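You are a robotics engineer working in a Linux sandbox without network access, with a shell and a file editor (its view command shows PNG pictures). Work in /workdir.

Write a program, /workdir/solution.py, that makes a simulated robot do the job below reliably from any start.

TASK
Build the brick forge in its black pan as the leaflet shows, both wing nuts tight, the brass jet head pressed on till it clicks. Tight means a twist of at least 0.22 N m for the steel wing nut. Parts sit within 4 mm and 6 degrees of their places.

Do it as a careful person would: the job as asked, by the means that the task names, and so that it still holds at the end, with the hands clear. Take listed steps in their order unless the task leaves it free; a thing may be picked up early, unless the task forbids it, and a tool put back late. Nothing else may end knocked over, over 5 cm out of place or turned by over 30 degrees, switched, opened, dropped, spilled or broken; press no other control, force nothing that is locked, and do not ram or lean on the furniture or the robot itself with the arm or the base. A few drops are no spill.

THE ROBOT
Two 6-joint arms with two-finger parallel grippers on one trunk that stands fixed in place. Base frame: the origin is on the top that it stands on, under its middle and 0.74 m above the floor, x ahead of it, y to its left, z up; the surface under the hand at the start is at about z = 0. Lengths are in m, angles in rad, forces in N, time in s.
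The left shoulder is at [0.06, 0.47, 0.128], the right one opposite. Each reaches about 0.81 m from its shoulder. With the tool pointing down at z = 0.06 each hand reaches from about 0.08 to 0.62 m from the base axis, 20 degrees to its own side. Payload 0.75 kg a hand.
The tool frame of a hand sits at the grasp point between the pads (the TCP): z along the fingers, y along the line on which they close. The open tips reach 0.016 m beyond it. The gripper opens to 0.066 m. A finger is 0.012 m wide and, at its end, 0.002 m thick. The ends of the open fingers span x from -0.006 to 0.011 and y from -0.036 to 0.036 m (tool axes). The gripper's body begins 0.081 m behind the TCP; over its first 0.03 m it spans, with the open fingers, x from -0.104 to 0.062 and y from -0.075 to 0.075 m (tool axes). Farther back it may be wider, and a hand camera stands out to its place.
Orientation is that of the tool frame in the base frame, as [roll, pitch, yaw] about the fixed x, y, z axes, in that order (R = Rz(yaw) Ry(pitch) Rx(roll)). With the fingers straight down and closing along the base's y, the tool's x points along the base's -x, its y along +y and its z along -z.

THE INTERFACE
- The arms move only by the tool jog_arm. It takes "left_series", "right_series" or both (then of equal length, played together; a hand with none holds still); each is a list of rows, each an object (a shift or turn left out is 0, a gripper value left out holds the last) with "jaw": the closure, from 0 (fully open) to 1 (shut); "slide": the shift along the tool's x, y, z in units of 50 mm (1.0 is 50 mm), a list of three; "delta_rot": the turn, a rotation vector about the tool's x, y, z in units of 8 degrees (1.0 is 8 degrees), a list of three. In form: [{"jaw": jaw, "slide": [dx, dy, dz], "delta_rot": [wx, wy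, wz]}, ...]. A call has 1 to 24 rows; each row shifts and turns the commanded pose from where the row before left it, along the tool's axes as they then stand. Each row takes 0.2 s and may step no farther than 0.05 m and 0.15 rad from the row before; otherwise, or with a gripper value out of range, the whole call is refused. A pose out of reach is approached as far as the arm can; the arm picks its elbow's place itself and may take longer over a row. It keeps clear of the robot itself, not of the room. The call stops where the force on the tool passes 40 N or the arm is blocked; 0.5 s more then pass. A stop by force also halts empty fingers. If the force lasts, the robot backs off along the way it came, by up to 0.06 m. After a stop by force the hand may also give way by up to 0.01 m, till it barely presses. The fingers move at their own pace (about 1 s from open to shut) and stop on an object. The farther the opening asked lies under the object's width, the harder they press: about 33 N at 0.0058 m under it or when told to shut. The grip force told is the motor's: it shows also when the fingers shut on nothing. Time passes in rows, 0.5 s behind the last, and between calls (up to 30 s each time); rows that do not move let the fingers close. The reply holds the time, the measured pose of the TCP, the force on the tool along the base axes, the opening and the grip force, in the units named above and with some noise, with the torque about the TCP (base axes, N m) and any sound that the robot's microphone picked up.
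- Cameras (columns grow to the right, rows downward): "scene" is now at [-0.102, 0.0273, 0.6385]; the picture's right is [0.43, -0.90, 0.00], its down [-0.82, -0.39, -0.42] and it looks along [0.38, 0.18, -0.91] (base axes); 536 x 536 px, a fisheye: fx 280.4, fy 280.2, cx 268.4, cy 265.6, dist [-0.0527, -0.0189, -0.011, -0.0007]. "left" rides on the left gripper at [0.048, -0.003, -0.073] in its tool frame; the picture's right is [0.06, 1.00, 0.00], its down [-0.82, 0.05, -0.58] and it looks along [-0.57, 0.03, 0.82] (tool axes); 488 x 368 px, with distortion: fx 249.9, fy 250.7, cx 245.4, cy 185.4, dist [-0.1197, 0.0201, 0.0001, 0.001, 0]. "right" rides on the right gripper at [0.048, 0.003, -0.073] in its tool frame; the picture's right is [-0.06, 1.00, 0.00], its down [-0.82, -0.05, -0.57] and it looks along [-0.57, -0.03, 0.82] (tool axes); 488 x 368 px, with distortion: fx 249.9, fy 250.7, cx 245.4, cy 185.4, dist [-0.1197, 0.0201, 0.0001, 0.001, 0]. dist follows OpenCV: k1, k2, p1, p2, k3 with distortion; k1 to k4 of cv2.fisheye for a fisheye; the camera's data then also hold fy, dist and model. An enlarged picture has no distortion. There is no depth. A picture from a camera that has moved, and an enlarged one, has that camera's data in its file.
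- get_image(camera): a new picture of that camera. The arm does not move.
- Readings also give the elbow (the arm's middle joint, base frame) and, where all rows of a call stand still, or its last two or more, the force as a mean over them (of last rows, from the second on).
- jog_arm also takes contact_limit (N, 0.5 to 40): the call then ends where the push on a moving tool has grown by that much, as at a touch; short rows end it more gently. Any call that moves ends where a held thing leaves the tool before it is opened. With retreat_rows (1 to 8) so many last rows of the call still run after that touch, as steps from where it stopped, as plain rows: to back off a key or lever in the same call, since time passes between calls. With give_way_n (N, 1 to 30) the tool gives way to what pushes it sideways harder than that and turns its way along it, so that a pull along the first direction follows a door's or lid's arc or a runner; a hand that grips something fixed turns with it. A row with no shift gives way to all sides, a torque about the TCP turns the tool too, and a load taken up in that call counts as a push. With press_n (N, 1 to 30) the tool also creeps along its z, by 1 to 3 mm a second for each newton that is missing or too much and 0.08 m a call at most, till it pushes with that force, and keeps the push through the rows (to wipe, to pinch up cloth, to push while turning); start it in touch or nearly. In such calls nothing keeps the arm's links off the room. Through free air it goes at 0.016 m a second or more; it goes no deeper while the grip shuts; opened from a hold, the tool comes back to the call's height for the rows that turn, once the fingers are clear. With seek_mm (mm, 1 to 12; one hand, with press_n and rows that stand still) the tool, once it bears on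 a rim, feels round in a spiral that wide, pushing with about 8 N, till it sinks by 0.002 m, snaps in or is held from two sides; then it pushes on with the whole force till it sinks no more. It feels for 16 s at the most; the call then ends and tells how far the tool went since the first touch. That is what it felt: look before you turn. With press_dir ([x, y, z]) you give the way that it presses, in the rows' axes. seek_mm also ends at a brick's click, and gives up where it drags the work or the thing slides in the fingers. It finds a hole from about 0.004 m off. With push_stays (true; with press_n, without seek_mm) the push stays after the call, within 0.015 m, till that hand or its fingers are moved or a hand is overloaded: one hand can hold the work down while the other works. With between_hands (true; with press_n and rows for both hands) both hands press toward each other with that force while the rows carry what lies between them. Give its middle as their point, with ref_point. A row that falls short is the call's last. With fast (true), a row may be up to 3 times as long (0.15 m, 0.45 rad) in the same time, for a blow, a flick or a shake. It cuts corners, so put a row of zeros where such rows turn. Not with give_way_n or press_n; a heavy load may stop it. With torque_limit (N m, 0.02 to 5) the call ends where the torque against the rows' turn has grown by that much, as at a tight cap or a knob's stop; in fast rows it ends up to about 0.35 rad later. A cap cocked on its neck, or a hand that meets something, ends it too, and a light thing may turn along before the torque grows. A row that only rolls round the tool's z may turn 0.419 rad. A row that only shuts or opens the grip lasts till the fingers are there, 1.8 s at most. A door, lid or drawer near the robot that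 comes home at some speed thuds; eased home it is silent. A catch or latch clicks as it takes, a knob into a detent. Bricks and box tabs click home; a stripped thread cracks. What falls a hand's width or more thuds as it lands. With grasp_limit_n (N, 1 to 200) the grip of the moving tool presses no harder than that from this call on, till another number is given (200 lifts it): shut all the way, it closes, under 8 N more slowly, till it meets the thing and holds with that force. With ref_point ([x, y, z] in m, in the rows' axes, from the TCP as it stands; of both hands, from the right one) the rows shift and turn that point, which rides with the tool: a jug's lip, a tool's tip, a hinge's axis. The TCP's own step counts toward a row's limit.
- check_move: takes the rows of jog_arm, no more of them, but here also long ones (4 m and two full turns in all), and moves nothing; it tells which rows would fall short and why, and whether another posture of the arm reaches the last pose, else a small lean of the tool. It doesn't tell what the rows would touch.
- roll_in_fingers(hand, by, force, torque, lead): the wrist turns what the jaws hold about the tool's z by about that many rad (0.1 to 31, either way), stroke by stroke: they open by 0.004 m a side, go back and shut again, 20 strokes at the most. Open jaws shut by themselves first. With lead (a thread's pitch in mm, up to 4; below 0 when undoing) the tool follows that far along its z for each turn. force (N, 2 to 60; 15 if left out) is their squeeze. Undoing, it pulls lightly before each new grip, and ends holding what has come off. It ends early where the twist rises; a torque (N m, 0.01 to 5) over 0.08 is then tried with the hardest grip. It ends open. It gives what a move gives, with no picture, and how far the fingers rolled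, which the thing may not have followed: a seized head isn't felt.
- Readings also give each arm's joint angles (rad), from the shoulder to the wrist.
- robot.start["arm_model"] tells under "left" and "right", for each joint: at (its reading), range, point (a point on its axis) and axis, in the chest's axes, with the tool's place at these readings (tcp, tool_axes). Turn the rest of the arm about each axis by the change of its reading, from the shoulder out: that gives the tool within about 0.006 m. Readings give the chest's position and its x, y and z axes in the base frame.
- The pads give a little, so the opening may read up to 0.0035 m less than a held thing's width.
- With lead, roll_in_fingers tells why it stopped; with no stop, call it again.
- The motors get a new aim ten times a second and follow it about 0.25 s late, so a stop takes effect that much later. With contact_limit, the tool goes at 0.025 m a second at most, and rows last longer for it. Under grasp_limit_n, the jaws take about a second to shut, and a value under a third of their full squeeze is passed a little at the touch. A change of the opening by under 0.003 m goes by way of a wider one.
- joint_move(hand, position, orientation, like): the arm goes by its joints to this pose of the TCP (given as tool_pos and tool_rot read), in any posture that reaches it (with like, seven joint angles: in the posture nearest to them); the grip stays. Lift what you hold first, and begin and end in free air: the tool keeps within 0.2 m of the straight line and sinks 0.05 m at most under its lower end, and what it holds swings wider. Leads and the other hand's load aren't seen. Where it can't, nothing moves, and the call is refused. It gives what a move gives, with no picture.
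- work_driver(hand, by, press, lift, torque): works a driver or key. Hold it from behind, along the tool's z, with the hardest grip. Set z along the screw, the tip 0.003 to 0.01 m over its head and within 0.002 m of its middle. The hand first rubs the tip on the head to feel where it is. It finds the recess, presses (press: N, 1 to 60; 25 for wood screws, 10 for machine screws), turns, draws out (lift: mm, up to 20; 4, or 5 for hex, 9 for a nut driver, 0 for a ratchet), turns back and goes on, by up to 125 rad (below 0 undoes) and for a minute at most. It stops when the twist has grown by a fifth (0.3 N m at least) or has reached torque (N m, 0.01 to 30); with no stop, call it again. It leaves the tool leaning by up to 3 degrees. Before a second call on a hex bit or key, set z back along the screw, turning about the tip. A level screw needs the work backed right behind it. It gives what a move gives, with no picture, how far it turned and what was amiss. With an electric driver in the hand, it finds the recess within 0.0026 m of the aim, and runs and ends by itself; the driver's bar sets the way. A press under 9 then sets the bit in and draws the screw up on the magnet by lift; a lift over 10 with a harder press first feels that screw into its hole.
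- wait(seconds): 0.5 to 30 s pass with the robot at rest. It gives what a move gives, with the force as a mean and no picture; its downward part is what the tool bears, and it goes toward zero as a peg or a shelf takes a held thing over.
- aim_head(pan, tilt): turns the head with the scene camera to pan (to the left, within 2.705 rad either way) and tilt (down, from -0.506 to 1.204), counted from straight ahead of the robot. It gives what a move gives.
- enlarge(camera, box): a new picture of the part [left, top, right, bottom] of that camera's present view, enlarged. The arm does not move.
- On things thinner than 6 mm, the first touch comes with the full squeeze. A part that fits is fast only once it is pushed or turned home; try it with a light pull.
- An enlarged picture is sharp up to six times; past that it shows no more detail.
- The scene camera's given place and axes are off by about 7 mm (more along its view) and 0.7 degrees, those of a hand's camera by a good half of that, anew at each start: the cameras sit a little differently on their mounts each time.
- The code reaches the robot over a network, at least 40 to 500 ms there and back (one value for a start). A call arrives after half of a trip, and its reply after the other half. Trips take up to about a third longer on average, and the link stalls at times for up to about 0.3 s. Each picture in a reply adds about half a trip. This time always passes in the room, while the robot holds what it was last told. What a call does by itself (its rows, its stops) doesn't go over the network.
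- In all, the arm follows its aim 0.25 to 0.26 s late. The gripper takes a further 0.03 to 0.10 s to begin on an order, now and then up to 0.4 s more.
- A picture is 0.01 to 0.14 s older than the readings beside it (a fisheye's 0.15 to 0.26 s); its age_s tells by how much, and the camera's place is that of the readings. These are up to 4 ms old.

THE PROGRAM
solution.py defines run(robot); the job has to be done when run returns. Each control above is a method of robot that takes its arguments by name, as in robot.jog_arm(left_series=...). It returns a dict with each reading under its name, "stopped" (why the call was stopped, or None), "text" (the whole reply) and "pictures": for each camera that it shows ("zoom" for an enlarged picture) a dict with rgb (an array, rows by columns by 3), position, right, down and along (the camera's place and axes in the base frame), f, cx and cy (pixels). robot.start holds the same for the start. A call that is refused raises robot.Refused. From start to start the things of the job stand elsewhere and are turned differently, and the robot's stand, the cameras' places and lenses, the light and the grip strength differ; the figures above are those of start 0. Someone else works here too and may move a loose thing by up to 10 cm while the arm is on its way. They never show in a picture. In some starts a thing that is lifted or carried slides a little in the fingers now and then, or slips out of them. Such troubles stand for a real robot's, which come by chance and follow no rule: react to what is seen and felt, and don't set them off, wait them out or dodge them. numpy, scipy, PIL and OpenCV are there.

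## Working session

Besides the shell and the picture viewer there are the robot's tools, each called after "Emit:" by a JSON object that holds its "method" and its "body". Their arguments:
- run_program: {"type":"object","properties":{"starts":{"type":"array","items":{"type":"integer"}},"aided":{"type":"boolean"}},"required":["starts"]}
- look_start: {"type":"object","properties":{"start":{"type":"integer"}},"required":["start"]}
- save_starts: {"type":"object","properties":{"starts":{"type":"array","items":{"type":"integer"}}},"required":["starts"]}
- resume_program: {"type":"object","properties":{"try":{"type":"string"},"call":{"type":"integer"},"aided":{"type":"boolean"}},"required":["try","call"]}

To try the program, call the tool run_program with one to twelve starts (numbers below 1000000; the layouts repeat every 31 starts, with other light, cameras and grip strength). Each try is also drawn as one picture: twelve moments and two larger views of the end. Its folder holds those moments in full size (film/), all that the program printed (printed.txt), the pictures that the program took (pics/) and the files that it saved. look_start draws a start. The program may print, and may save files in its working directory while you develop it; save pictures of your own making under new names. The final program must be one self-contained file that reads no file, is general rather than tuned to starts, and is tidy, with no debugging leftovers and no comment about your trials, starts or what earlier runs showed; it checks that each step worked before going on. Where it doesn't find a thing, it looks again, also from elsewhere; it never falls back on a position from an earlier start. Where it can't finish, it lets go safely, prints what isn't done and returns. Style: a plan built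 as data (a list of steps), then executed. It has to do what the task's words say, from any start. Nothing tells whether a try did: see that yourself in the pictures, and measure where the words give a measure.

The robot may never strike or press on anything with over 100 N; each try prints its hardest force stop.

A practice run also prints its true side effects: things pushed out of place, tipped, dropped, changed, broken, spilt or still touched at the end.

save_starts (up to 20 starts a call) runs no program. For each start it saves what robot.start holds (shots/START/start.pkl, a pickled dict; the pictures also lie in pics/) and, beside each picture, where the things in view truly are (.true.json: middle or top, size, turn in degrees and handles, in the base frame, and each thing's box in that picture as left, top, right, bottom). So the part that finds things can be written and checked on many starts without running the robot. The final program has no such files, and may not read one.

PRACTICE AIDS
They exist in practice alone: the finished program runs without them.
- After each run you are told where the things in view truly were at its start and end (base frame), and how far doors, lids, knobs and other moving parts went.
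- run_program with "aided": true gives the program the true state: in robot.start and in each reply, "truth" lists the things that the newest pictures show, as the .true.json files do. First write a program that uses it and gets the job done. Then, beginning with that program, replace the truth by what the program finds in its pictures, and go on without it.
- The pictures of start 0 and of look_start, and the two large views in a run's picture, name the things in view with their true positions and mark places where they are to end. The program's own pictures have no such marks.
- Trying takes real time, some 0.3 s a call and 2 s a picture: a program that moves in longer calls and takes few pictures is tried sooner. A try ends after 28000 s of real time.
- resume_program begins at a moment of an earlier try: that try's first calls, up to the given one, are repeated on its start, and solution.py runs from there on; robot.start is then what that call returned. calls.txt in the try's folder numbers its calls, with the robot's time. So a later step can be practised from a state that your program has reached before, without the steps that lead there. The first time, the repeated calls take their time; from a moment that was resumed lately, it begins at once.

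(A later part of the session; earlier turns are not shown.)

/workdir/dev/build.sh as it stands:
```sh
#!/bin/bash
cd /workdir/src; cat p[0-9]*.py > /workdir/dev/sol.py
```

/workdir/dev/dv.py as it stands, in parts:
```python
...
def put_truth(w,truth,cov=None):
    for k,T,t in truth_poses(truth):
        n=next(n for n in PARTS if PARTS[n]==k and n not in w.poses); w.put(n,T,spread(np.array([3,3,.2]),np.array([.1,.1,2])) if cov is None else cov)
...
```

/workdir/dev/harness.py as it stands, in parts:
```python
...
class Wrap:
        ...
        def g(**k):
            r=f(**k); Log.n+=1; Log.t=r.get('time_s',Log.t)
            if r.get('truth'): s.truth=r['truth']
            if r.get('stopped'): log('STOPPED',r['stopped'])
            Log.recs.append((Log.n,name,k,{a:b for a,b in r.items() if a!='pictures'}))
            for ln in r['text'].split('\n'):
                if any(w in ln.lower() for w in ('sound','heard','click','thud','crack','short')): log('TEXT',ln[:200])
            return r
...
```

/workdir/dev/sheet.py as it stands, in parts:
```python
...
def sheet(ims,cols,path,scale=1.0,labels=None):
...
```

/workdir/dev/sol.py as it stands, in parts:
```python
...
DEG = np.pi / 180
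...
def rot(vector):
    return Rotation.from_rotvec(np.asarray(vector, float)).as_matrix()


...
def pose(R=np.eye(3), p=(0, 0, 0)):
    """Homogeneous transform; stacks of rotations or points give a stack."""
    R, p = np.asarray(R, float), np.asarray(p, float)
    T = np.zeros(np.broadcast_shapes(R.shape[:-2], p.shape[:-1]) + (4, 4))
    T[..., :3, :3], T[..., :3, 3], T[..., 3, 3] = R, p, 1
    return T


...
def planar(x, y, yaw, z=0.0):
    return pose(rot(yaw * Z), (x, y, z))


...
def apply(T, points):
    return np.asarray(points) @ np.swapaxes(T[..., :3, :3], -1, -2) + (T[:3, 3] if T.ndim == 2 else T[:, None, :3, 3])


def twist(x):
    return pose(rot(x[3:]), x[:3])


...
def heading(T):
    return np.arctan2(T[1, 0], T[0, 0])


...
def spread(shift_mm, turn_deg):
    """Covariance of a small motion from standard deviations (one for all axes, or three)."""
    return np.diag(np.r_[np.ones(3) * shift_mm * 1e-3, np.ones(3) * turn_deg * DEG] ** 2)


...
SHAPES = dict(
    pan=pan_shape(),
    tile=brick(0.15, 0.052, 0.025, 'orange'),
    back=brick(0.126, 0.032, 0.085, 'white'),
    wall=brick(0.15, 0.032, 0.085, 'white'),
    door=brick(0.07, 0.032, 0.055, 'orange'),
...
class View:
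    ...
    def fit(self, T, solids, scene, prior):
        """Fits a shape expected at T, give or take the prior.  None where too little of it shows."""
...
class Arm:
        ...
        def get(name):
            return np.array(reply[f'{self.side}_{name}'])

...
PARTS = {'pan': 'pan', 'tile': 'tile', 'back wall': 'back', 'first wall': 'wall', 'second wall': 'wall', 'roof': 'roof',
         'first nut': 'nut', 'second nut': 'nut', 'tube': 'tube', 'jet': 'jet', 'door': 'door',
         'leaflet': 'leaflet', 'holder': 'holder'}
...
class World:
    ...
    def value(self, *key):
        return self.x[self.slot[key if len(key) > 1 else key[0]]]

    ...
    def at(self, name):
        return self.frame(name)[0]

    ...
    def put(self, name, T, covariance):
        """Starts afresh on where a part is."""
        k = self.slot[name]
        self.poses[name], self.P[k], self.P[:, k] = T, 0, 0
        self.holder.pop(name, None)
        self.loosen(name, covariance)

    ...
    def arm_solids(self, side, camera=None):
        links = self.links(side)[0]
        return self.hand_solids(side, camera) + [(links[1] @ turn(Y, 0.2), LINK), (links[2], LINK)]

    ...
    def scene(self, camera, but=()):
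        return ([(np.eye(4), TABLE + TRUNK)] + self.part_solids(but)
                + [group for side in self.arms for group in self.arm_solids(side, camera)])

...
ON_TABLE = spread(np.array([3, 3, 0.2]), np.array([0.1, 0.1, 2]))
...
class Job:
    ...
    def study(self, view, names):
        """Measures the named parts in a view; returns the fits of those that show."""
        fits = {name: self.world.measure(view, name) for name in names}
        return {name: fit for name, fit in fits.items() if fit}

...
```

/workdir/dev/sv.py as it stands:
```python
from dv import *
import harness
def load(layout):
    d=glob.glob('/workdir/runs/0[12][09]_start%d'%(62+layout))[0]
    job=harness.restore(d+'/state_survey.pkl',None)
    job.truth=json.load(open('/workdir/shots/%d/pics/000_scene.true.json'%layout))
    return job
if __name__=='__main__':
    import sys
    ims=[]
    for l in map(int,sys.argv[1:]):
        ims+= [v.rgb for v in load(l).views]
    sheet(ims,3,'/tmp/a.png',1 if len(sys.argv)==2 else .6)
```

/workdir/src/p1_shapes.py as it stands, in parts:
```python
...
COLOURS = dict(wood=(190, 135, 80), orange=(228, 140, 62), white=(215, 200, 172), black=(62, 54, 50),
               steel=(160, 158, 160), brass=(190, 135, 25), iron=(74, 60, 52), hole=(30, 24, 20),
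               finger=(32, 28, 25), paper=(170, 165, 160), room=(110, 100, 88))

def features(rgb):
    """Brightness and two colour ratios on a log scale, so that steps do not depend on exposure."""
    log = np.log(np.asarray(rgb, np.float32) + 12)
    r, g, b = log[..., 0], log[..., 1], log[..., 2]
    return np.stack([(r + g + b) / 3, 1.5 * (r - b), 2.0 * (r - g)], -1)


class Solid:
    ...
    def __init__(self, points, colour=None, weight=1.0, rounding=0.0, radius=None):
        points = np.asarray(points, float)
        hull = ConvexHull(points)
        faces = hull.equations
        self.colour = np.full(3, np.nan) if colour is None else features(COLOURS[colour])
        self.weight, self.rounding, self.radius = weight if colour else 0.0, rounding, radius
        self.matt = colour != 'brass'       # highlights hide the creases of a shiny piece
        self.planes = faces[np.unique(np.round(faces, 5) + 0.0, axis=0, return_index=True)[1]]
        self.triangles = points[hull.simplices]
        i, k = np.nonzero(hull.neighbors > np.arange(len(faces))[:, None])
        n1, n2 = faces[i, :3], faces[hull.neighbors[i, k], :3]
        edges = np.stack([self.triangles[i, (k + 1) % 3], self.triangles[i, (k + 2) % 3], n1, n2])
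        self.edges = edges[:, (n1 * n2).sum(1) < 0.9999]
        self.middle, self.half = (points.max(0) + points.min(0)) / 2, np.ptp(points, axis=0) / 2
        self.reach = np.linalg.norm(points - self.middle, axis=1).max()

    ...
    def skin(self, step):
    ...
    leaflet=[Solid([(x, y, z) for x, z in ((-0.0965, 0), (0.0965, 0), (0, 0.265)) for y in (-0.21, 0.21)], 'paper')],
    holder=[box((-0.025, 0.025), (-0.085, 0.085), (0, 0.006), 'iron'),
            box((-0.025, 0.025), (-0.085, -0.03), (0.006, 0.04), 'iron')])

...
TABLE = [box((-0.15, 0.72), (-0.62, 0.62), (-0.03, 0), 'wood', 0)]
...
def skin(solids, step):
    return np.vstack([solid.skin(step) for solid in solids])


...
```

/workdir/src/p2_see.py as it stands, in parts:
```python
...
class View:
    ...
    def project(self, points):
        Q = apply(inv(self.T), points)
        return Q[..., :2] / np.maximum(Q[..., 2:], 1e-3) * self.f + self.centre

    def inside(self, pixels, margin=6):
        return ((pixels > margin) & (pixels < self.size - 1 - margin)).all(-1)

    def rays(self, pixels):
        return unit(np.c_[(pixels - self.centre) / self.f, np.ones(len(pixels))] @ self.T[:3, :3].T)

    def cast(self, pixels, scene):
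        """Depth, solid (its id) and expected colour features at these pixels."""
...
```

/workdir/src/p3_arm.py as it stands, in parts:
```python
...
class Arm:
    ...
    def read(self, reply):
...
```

View /tmp/a.png

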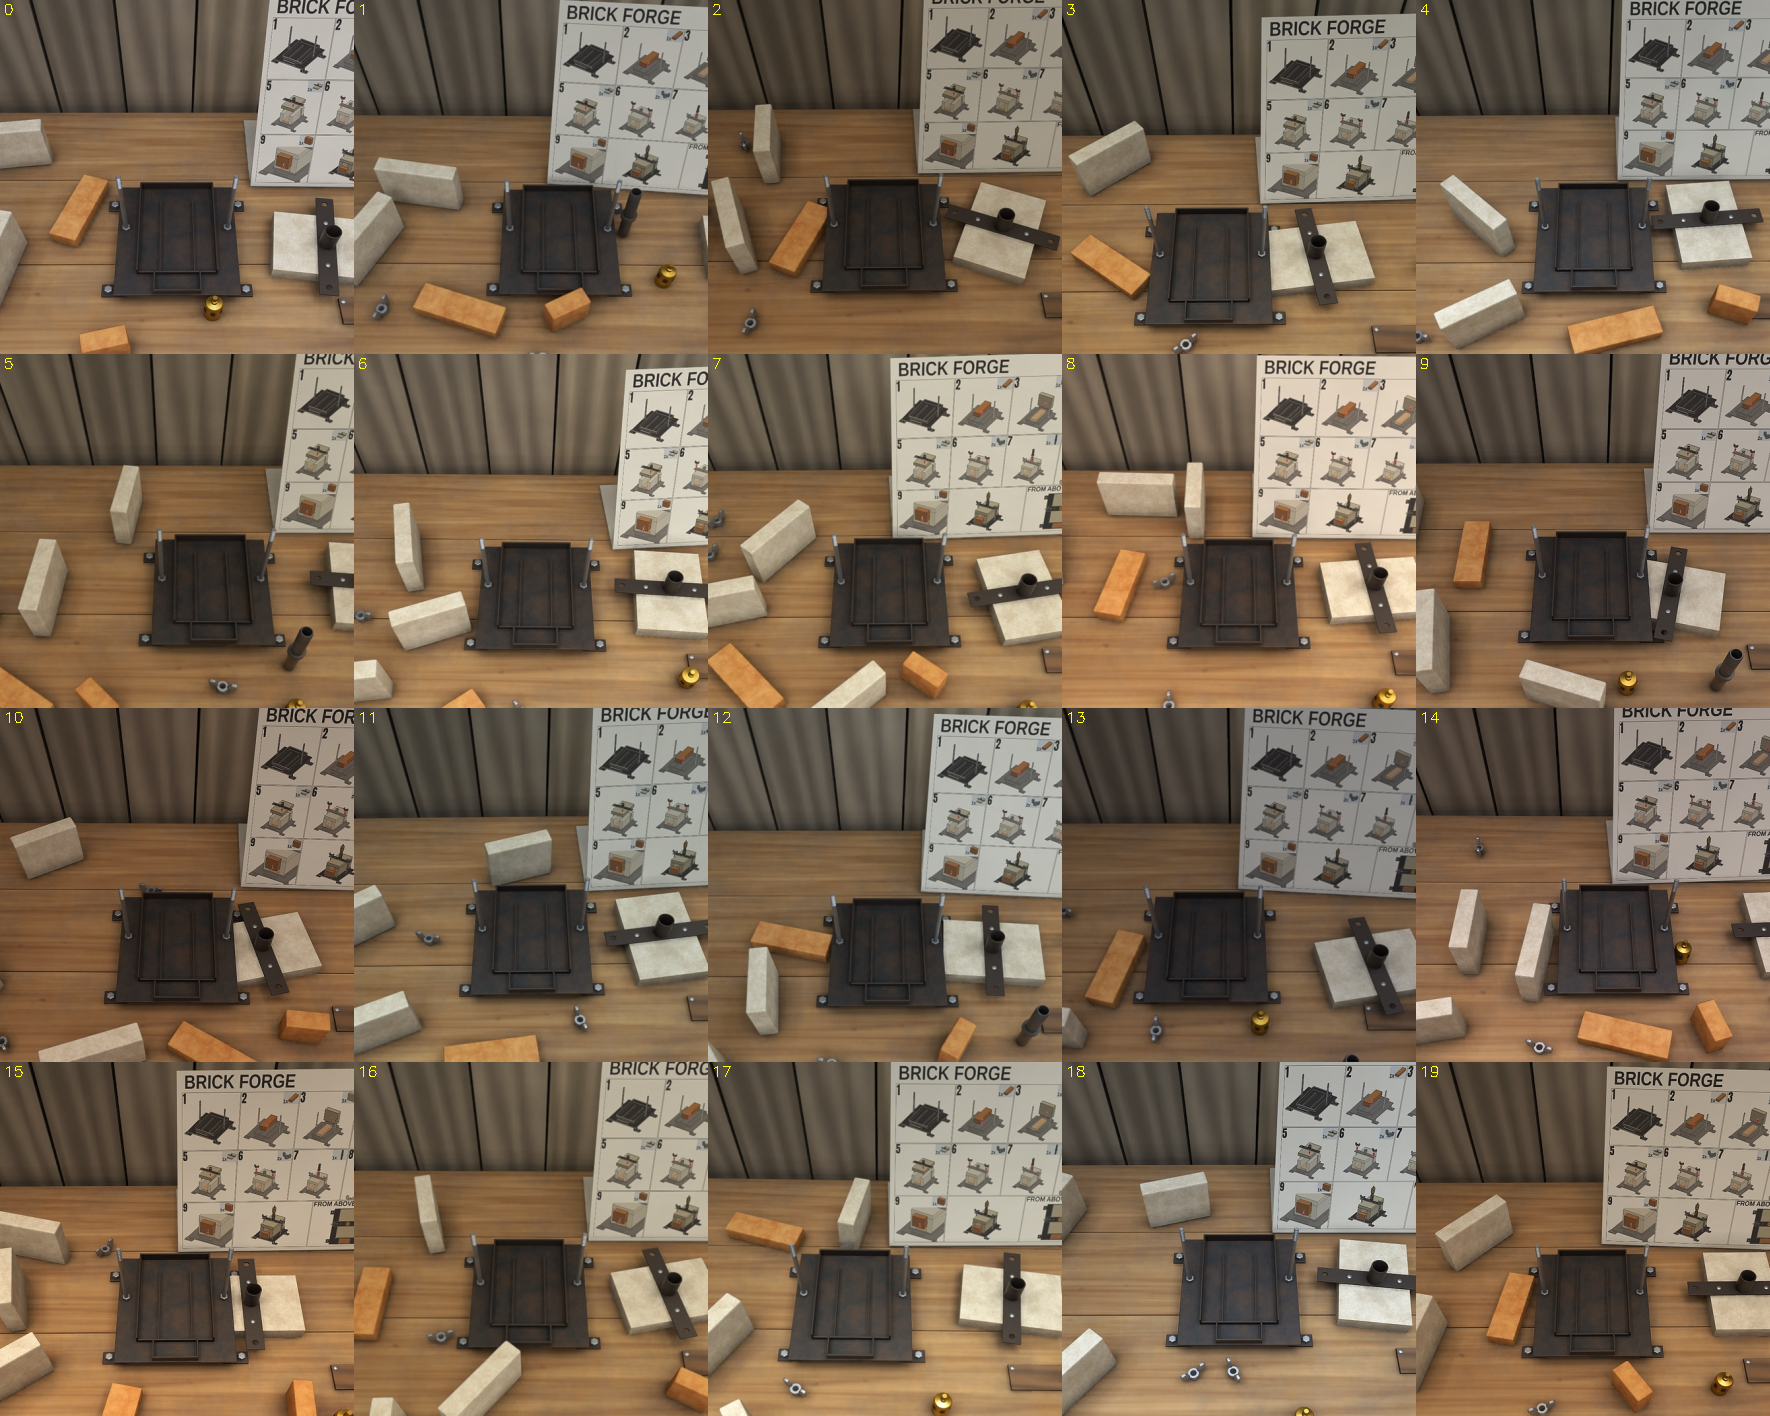

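```bash
cd /workdir/dev; cat > t8.py <<'EOF'
from sv import *
ims=[]
for l,b in ((9,(290,260)),(10,(290,260)),(15,(290,260)),(3,(250,290)),(12,(60,270)),(10,(140,200))):
    im=load(l).views[1].rgb[b[1]:b[1]+200,b[0]:b[0]+200]; ims.append((255*(im/255.)**.6).astype(np.uint8))
sheet(ims,3,'/tmp/a.png',2.8)
EOF
python3 t8.py
```

```text
(no output)
```

View /tmp/a.png

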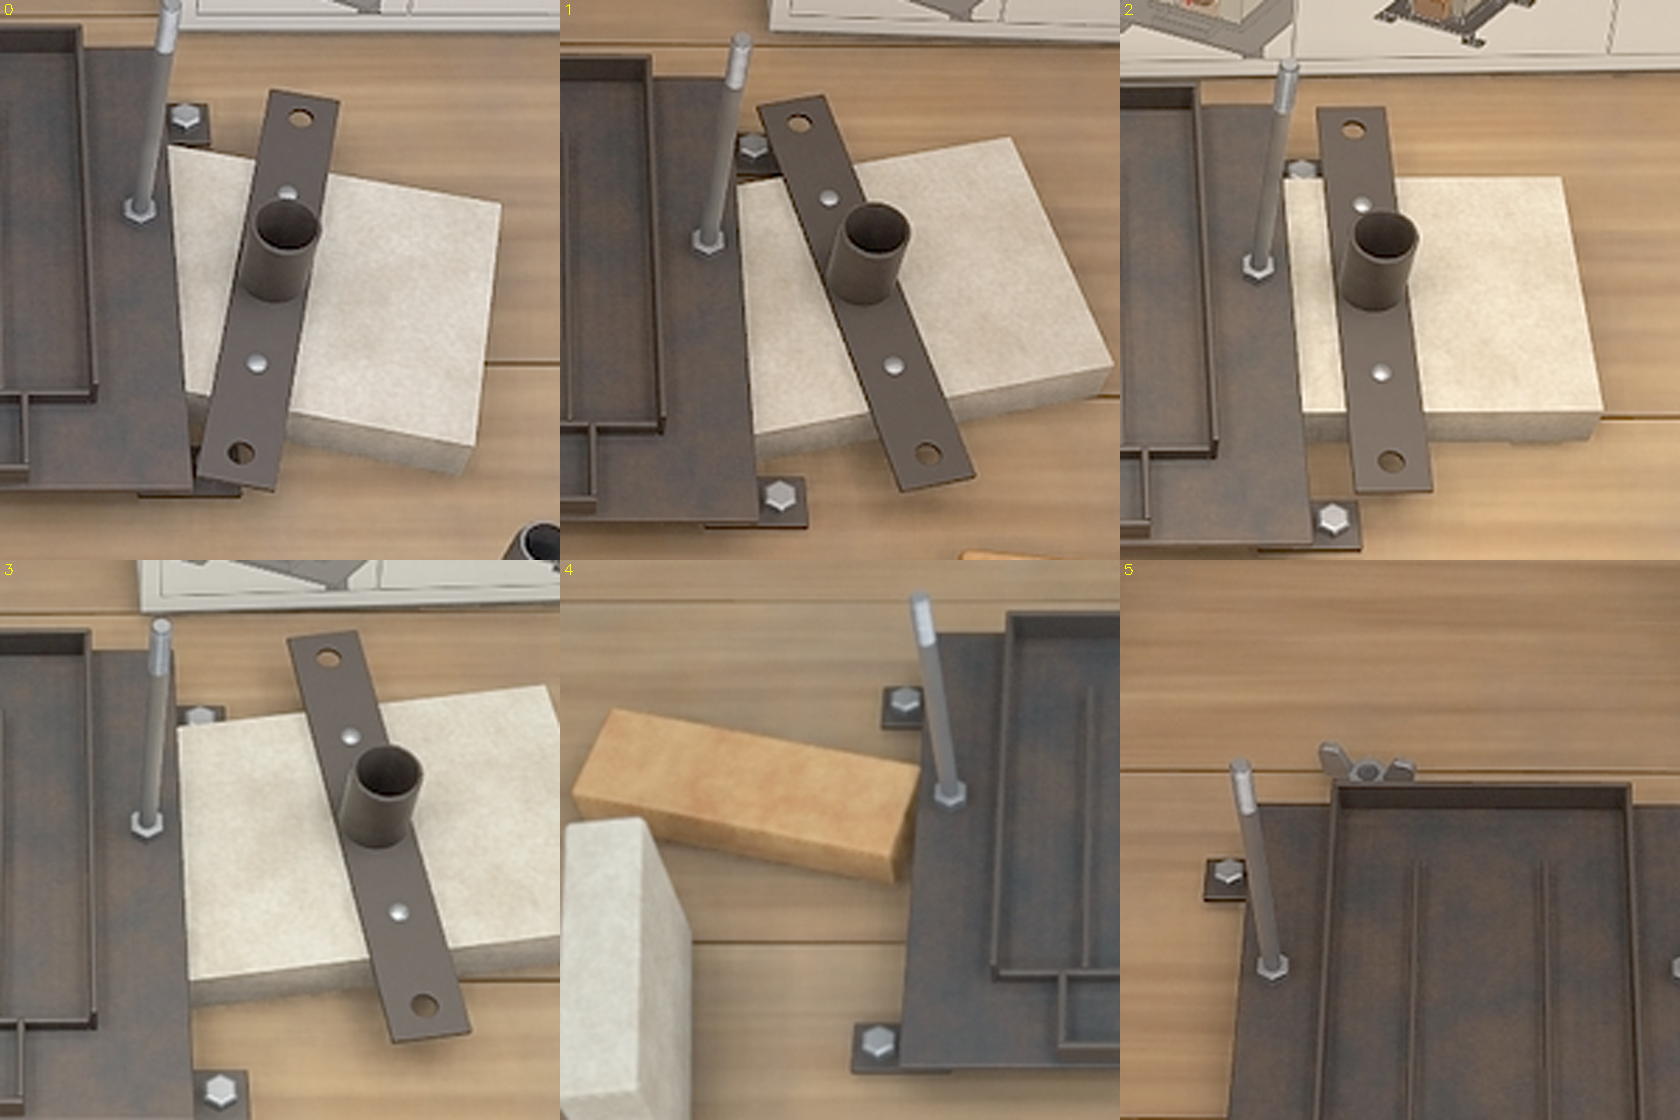

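```bash
cd /workdir/dev; bash build.sh; cat > t9.py <<'EOF'
from sv import *
out={}
for l in range(20):
    job=load(l); w=job.world
    put_truth(w,job.truth['things'],spread(np.array([.5,.5,.3]),np.array([.1,.1,.6])))
    names=[n for n in w.poses if n!='leaflet']
    big=[n for n in names if PARTS[n] in('wall','back','tile','door')]
    for rep in range(2):
        for v in job.views: job.study(v,big)
    best=None
    v=job.views[1]; v.T=w.at('scene')
    for x in (.34,.365,.39,.415):
      for y in (-.05,-.025,0,.025,.05):
        T=planar(x,y,0); f=v.fit(T,SHAPES['pan'],w.scene('scene'),spread(np.array([8,8,.1]),np.array([.05,.05,1.5])))
        if f and (best is None or f.share>best[0]): best=(f.share,T@twist(f.motion))
    w.put('pan',best[1],ON_TABLE)
    for v in job.views[1::3]: job.study(v,['pan'])
    T=w.at('pan'); print(l,round(best[0],2),(T[:3,3]*1e3).round(1),round(heading(T)/DEG,1),(w.value('scene')*harness.MM))
    out[l]=dict(poses={n:w.at(n) for n in w.poses},cam=w.at('scene'))
pickle.dump(out,open('survey_truth.pkl','wb'))
EOF
time python3 t9.py
```

```text
0 0.71 [387.1  -1.4   0.2] 0.1 [-3.93 -8.32 24.36 -0.07  0.34  0.15]
1 0.68 [386.9 -51.5   0.2] 0.0 [ 1.51 -8.93 -3.97 -0.37 -0.08 -0.42]
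2 0.76 [386.9  -0.4   0.1] -0.0 [-3.48 -7.78  3.88 -0.83  0.39  0.44]
3 0.77 [337.3  49.7   0.2] 0.1 [ 0.55  1.66  5.48  0.77 -0.08  0.23]
4 0.71 [387.7  -0.2   0.1] 0.1 [ 1.62  0.66 -9.03 -0.05 -0.2   0.28]
5 0.7 [388.4 -51.2   0.1] 0.3 [-2.41 -7.74  3.63 -0.63 -0.46 -0.54]
6 0.78 [387.1  -0.7   0.1] 0.1 [  3.03  -6.55 -15.24  -0.02  -0.61  -0.71]
7 0.76 [386.6  -0.8   0.1] -0.0 [ -5.78 -10.   -19.02  -0.94  -0.15   0.38]
8 0.79 [386.9  -0.1   0.1] 0.1 [  4.56  -1.87 -11.25  -0.12  -0.24  -0.16]
9 0.76 [387.4   0.1   0.1] 0.1 [ 5.69  3.   -1.06 -0.36 -0.19 -0.04]
10 0.79 [387.1   0.1   0.1] 0.1 [ 0.98 -7.39 -3.5  -0.29 -0.04 -0.35]
11 0.72 [387.2  -0.3   0.1] 0.1 [ 0.81  0.09  0.28 -0.74 -0.09  0.4 ]
12 0.73 [387.3  -0.5   0.1] 0.2 [ -2.41  -9.97 -16.23   0.05  -0.01  -0.14]
13 0.76 [387.5  49.4   0.1] -0.0 [3.09 1.36 7.15 0.49 0.23 0.09]
14 0.77 [387.9 -50.6   0.1] 0.1 [-3.97  4.67 -8.41 -0.54  0.93  0.16]
15 0.73 [387.3  -0.4   0.1] 0.1 [ 3.76 -4.52 -3.44  0.73 -0.01  0.3 ]
16 0.79 [386.8  -0.1   0.1] 0.0 [  4.02   5.23 -10.21  -0.59   0.01  -0.09]
17 0.76 [387.6  49.9   0.1] 0.0 [ 3.55 -9.12  9.82  0.27  0.5  -0.56]
18 0.73 [387.   -1.1   0.1] 0.1 [ 7.93  0.64  3.36 -1.28 -0.51 -0.03]
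19 0.7 [387.1  -1.    0.1] -0.1 [ -1.27  -2.56 -20.77   0.08   0.3    0.19]
real	3m21.259s
user	3m14.701s
sys	0m4.556s
```

```bash
cd /workdir/dev; cat > t10.py <<'EOF'
from sv import *
G=pickle.load(open('survey_truth.pkl','rb'))
data={}
for l in range(20):
    job=load(l); w=job.world; g=G[l]
    for v in job.views[:3]+job.views[4:5]:
        v.T=g['cam']
        px=np.mgrid[2:536:3,2:536:3][::-1].reshape(2,-1).T
        sc=[(np.eye(4),TABLE+TRUNK)]+[(T,SHAPES[PARTS[n]]) for n,T in g['poses'].items()]+[x for s in w.arms for x in w.arm_solids(s)]
        d,o,c=v.cast(px.astype(float),sc)
        n=int(len(px)**.5); O=o.reshape(n,n); inner=np.ones((n,n),bool)
        inner[1:]&=O[1:]==O[:-1]; inner[:-1]&=O[1:]==O[:-1]; inner[:,1:]&=O[:,1:]==O[:,:-1]; inner[:,:-1]&=O[:,1:]==O[:,:-1]
        F=features(cv2.GaussianBlur(v.rgb,(0,0),.7))[px[:,1],px[:,0]]
        P=v.T[:3,3]+v.rays(px.astype(float))*np.where(np.isfinite(d),d,0)[:,None]
        tab=(o==id(TABLE[0]))&(np.abs(P[:,1])<.5)&(P[:,0]<.62)&(P[:,0]>-.05)
        ref=np.median(F[tab],0)
        data.setdefault('wood',[]).append((l,ref,F[tab&inner.ravel()]-ref))
        for k,solids in SHAPES.items():
            for i,s in enumerate(solids):
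                m=(o==id(s))&(inner.ravel() if k!='nut' else True)
                if m.any() and (k!='pan' or i==0): data.setdefault('%s%d'%(k,i),[]).append((l,ref,F[m]-ref))
print(np.array([r for l,r,_ in data['wood']][1::4]))
for k,rows in data.items():
    A=np.vstack([r[2] for r in rows]); med=np.array([np.median(r[2],0) for r in rows if len(r[2])>8])
    print(k,len(A),'p2',np.percentile(A,2,0),'p16',np.percentile(A,16,0),'med',np.median(A,0),'p84',np.percentile(A,84,0),'p98',np.percentile(A,98,0))
pickle.dump(data,open('/tmp/cd.pkl','wb'))
im=np.full((900,1800,3),255,np.uint8)
cols=dict(wood=(150,110,60),tile0=(255,100,0),door0=(255,100,0),wall0=(0,200,0),roof0=(0,200,0),pan0=(0,0,0),tube0=(200,0,200),roof1=(120,0,120),nut0=(0,0,255),nut2=(0,0,255),jet0=(220,220,0),leaflet0=(0,200,200))
rng=np.random.default_rng(0)
for k,c in cols.items():
    A=np.vstack([r[2] for r in data[k]]); A=A[rng.integers(len(A),size=2500)]
    for a in A:
        cv2.circle(im,(int(450+a[1]*220),int(450-a[2]*500)),1,c,-1); cv2.circle(im,(int(1350+a[1]*220),int(350-a[0]*260)),1,c,-1)
cv2.imwrite('/tmp/a.png',im[...,::-1])
EOF
time python3 t10.py
```

```text
[[4.81 0.8  0.46]
 [4.73 0.81 0.46]
 [4.56 0.99 0.55]
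 [4.76 0.9  0.48]
 [4.8  0.75 0.42]
 [4.66 0.98 0.54]
 [4.82 0.9  0.49]
 [4.76 0.94 0.51]
 [4.87 1.   0.58]
 [4.69 0.84 0.51]
 [4.56 1.05 0.64]
 [4.74 0.77 0.4 ]
 [4.67 0.78 0.43]
 [4.53 0.75 0.46]
 [4.75 0.85 0.54]
 [4.83 1.09 0.62]
 [4.71 0.99 0.54]
 [4.91 0.86 0.46]
 [4.92 0.68 0.37]
 [4.71 1.02 0.59]]
wood 725072 p2 [-0.4  -0.16 -0.08] p16 [-0.12 -0.07 -0.04] med [0.01 0.   0.  ] p84 [0.1  0.06 0.04] p98 [0.18 0.11 0.09]
tile0 21804 p2 [-0.52  0.29  0.09] p16 [0.03 0.34 0.14] med [0.17 0.41 0.19] p84 [0.25 0.5  0.27] p98 [0.32 0.67 0.39]
back0 18987 p2 [-0.21 -0.67 -0.42] p16 [ 0.04 -0.64 -0.4 ] med [ 0.29 -0.56 -0.33] p84 [ 0.55 -0.43 -0.26] p98 [ 0.66 -0.31 -0.18]
wall0 49710 p2 [-0.22 -0.67 -0.42] p16 [-0.   -0.64 -0.4 ] med [ 0.24 -0.53 -0.32] p84 [ 0.56 -0.43 -0.25] p98 [ 0.65 -0.32 -0.19]
door0 8525 p2 [-0.64  0.33  0.11] p16 [-0.42  0.39  0.15] med [0.14 0.45 0.23] p84 [0.24 0.68 0.42] p98 [0.31 0.81 0.51]
pan0 70654 p2 [-0.88 -0.86 -0.49] p16 [-0.76 -0.77 -0.4 ] med [-0.64 -0.67 -0.32] p84 [-0.53 -0.58 -0.26] p98 [-0.41 -0.51 -0.2 ]
roof0 46844 p2 [-0.3  -0.67 -0.42] p16 [ 0.38 -0.64 -0.4 ] med [ 0.49 -0.61 -0.38] p84 [ 0.56 -0.56 -0.35] p98 [ 0.62 -0.39 -0.23]
roof1 10783 p2 [-0.79 -0.82 -0.45] p16 [-0.65 -0.64 -0.32] med [-0.56 -0.61 -0.29] p84 [-0.46 -0.57 -0.26] p98 [ 0.01 -0.24 -0.09]
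roof2 2867 p2 [-1.83 -0.67 -0.35] p16 [-1.54 -0.6  -0.29] med [-1.07 -0.52 -0.25] p84 [-0.82 -0.47 -0.21] p98 [-0.62 -0.41 -0.16]
jet0 1469 p2 [-1.29 -0.25 -0.39] p16 [-0.95  0.44 -0.05] med [-0.72  0.92  0.27] p84 [0.16 1.43 0.4 ] p98 [0.54 1.73 0.48]
jet2 14 p2 [-1.03  0.17 -0.29] p16 [-0.88  0.43 -0.17] med [-0.67  1.37  0.25] p84 [0.29 1.71 0.41] p98 [0.43 2.13 0.5 ]
leaflet0 226248 p2 [-0.67 -0.79 -0.47] p16 [-0.08 -0.75 -0.44] med [ 0.37 -0.72 -0.42] p84 [ 0.49 -0.65 -0.38] p98 [ 0.58 -0.21 -0.08]
tube0 2215 p2 [-1.6  -0.86 -0.46] p16 [-0.94 -0.64 -0.31] med [-0.74 -0.4  -0.17] p84 [-0.62 -0.1  -0.01] p98 [-0.4   0.08  0.09]
tube1 49 p2 [-0.97 -0.68 -0.32] p16 [-0.84 -0.37 -0.16] med [-0.71 -0.21 -0.08] p84 [-0.58 -0.1   0.01] p98 [-0.24  0.12  0.05]
nut0 1324 p2 [-0.7  -0.93 -0.53] p16 [-0.47 -0.88 -0.5 ] med [-0.12 -0.76 -0.41] p84 [ 0.27 -0.35 -0.15] p98 [ 0.51 -0.13 -0.04]
nut1 409 p2 [-0.85 -0.98 -0.58] p16 [-0.7  -0.94 -0.54] med [-0.47 -0.89 -0.5 ] p84 [-0.07 -0.71 -0.37] p98 [ 0.31 -0.33 -0.14]
nut2 805 p2 [-0.6  -0.87 -0.48] p16 [-0.44 -0.77 -0.41] med [-0.26 -0.57 -0.29] p84 [ 0.08 -0.32 -0.14] p98 [ 0.46 -0.13 -0.05]
nut3 783 p2 [-0.64 -0.88 -0.5 ] p16 [-0.42 -0.76 -0.41] med [-0.26 -0.56 -0.27] p84 [ 0.07 -0.29 -0.13] p98 [ 0.49 -0.09 -0.02]
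real	0m8.725s
user	0m15.135s
sys	0m0.599s
```

View /tmp/a.png

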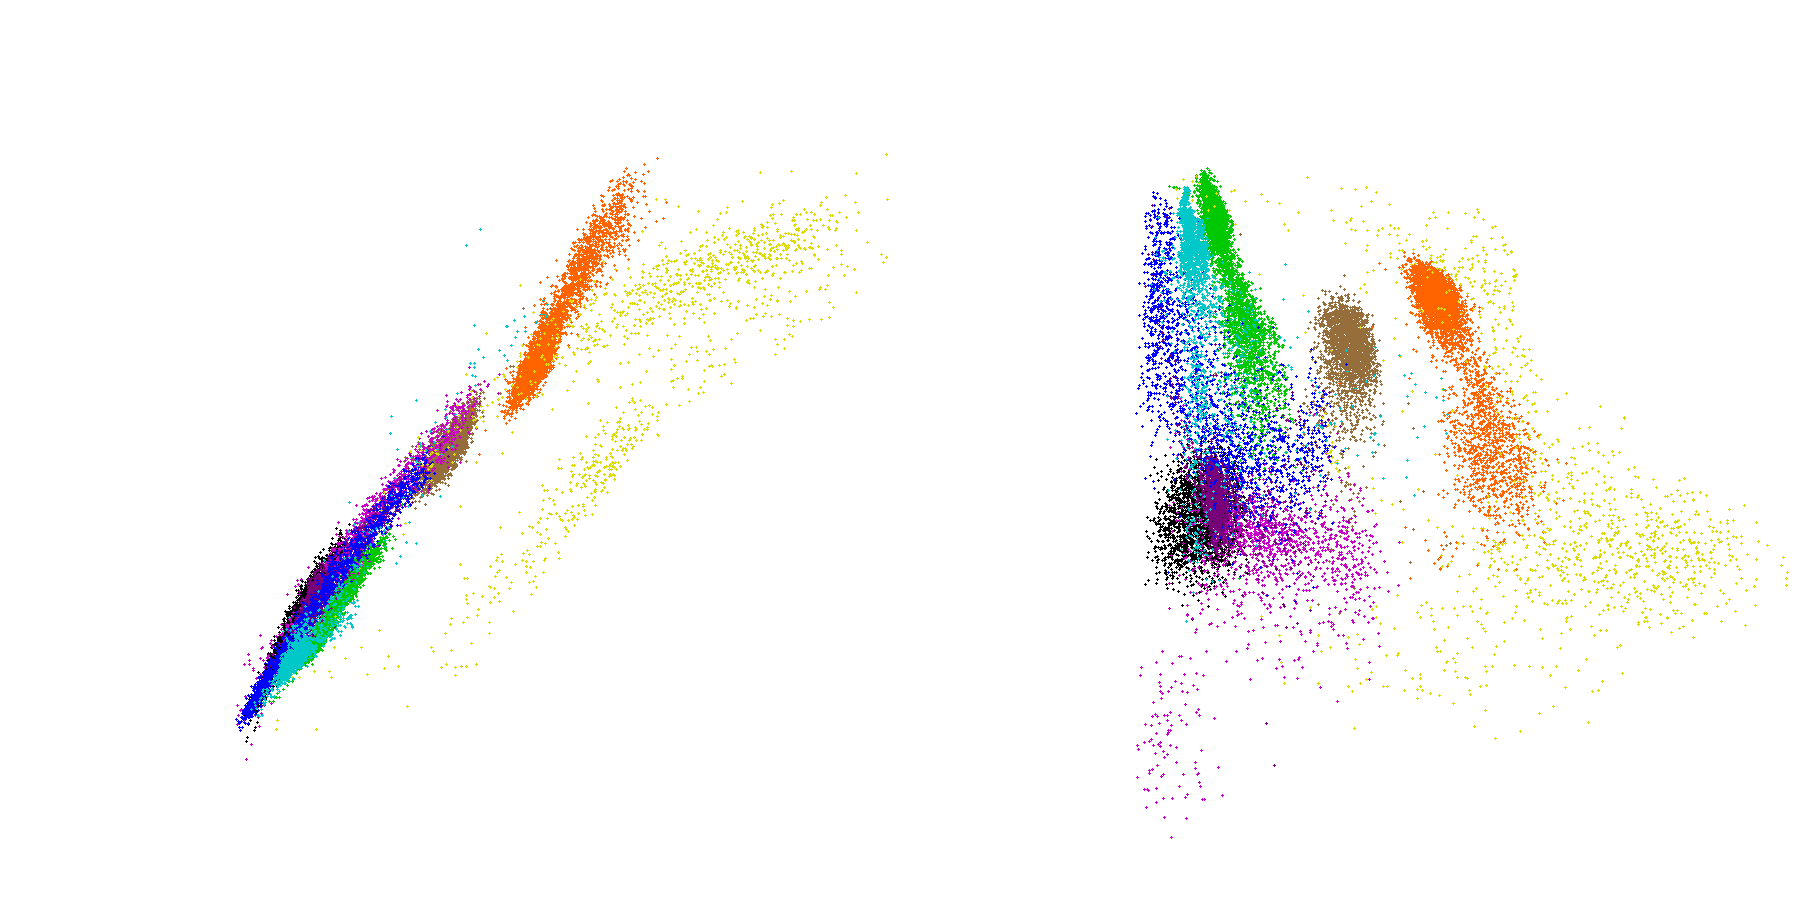

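```bash
cd /workdir; cat > src/p6_find.py <<'EOF'
# ---------------------------------------------------------------- finding parts by their colours

def colour_masks(F):
    """Which pixels could show which colour, from their features less those of the table."""
    bright, warm, yellow = F[..., 0], F[..., 1], F[..., 1] - 1.9 * F[..., 2]
    dark, pale = (bright < -0.4) & (warm < 0.2), (bright > -0.35) & (warm < -0.25)
    masks = dict(wood=(np.abs(warm) < 0.17) & (bright > -0.35), orange=(warm > 0.22) & (yellow < 0.3), brass=yellow > 0.25,
                 steel=warm < -0.22, rust=(bright < -0.25) & (warm < 0.1), white=pale, paper=pale)
    return np.array([masks.get(colour, dark) for colour in COLOURS])


def samples(solids, count=160):
    """Points just inside the surface of a shape, and the numbers of their colours."""
    step = np.sqrt(max(np.prod(np.sort(solid.half)[1:]) for solid in solids)) / 5
    rows = [(solid.middle + (point - solid.middle) * np.maximum(1 - 0.0015 / solid.half, 0), list(COLOURS).index(solid.paint))
            for solid in solids for point in solid.skin(step)]
    return tuple(map(np.array, zip(*(rows[i] for i in np.random.default_rng(0).permutation(len(rows))[:count]))))


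SAMPLES = {kind: samples(solids) for kind, solids in SHAPES.items()}


class Clues:
    """What the colours of a view tell beyond the things of the scene that are known already."""

    def __init__(self, view, scene):
        rows, columns = np.mgrid[1:view.size[1] + 1:3, 1:view.size[0] + 1:3]
        depth, owner, expected = (found.reshape(rows.shape + found.shape[1:]).repeat(3, 0).repeat(3, 1)[:view.size[1], :view.size[0]]
                                  for found in view.cast(np.c_[columns.ravel(), rows.ravel()], scene))
        F, table = features(cv2.GaussianBlur(view.rgb, (0, 0), 0.7)), owner == id(TABLE[0])
        seen = colour_masks(F - np.median(F[table] if table.any() else F[0], 0))
        known = colour_masks(expected - features(COLOURS['wood'])) | np.isnan(expected[..., 0]) | (owner == 0)
        known = np.array([cv2.dilate(mask.astype(np.uint8), np.ones((7, 7))) for mask in known], bool)
        self.view, self.depth, self.bare = view, depth, seen[0] & table
        self.votes = np.where(seen, np.where(known, 0, 1), np.where(self.bare, -1.5, -0.3)).astype(np.float32)

    def lookup(self, Ts, points):
        """Rows and columns at which points carried with each pose would show, and whether they would."""
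        cloud = apply(Ts, points)
        pixels = self.view.project(cloud)
        columns, rows = np.moveaxis(np.rint(pixels).clip(0, self.view.size - 1).astype(int), -1, 0)
        free = self.depth[rows, columns] > np.linalg.norm(cloud - self.view.T[:3, 3], axis=-1) - 0.008
        return rows, columns, free & self.view.inside(pixels, 0)

    def support(self, Ts, kind, count=None):
        """For each pose, the mean vote for a thing of this kind there: 1 if all of it shows, 0 if it is hidden."""
        points, colours = (field[:count] for field in SAMPLES[kind])
        rows, columns, shown = self.lookup(Ts, points)
        return (self.votes[colours, rows, columns] * shown).mean(-1)

    def vacant(self, T, kind):
        """Whether the bare table shows where this thing should hide it."""
        rows, columns, shown = self.lookup(T, SAMPLES[kind][0])
        return (self.bare[rows, columns] & shown).mean() > (0.55 if kind == 'nut' else 0.25)

    def sightings(self, kind, spots, yaws, count=4):
        """The best distinct poses, with their support, of a thing that stands on one of the spots."""
        spots = spots[self.view.inside(self.view.project(spots), -30)]
        rough = np.max([self.support(pose(rot(yaw * Z), spots), kind, 12) for yaw in yaws[::6]], 0)
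        spots = spots[np.argsort(-rough)[:min(900, (rough > 0).sum())]]
        Ts = np.array([pose(rot(yaw * Z), spots) for yaw in yaws])
        support, Ts, found = np.array([self.support(row, kind) for row in Ts]).ravel(), Ts.reshape(-1, 4, 4), []
        while len(found) < count and len(Ts) and support.max() > 0.1:
            best = Ts[support.argmax()]
            found.append((support.max(), best))
            turned = np.abs(Ts[:, :3, 0] @ best[:3, 1])
            support = np.where((np.linalg.norm(Ts[:, :3, 3] - best[:3, 3], axis=1) < 0.012) & (turned < 0.3), 0, support)
        return found

EOF
python3 - <<'EOF'
import re
p='/workdir/src/p1_shapes.py'; s=open(p).read()
s=s.replace("""        self.colour = np.full(3, np.nan) if colour is None else features(COLOURS[colour])
""","""        self.paint, self.colour = colour, features(COLOURS[colour]) if colour else np.full(3, np.nan)
""")
s=s.replace("finger=(32, 28, 25),","rust=(112, 78, 52), finger=(32, 28, 25),")
s=s.replace("""(0, 0.006), 'iron'),""","""(0, 0.006), 'rust'),""").replace("""(0.006, 0.04), 'iron')""","""(0.006, 0.04), 'rust')""")
open(p,'w').write(s)
EOF
bash dev/build.sh; cd dev; cat > t11.py <<'EOF'
from sv import *
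G=pickle.load(open('survey_truth.pkl','rb'))
# top-down orthophotos in the pan's frame
ims=[]
for l in (0,3,13,14):
    job=load(l); g=G[l]
    xs=np.arange(.4,-.6,-.002); ys=np.arange(.75,-.75,-.002)
    P=np.stack(list(np.meshgrid(xs,ys,indexing='ij'))+[np.zeros((len(xs),len(ys)))],-1).reshape(-1,3)
    P=apply(g['poses']['pan'],P); im=np.zeros((len(P),3),np.uint8)
    for v in job.views:
        v.T=g['cam']; px=v.project(P); k=v.inside(px,0); q=px[k].round().astype(int); im[k]=v.rgb[q[:,1],q[:,0]]
    im=im.reshape(len(xs),len(ys),3).copy()
    im[::50,::5]=(0,255,255); im[::5,25::50]=(0,255,255); ims.append(im)
sheet(ims,2,'/tmp/a.png',1.1)
EOF
python3 t11.py
```

```text
(no output)
```

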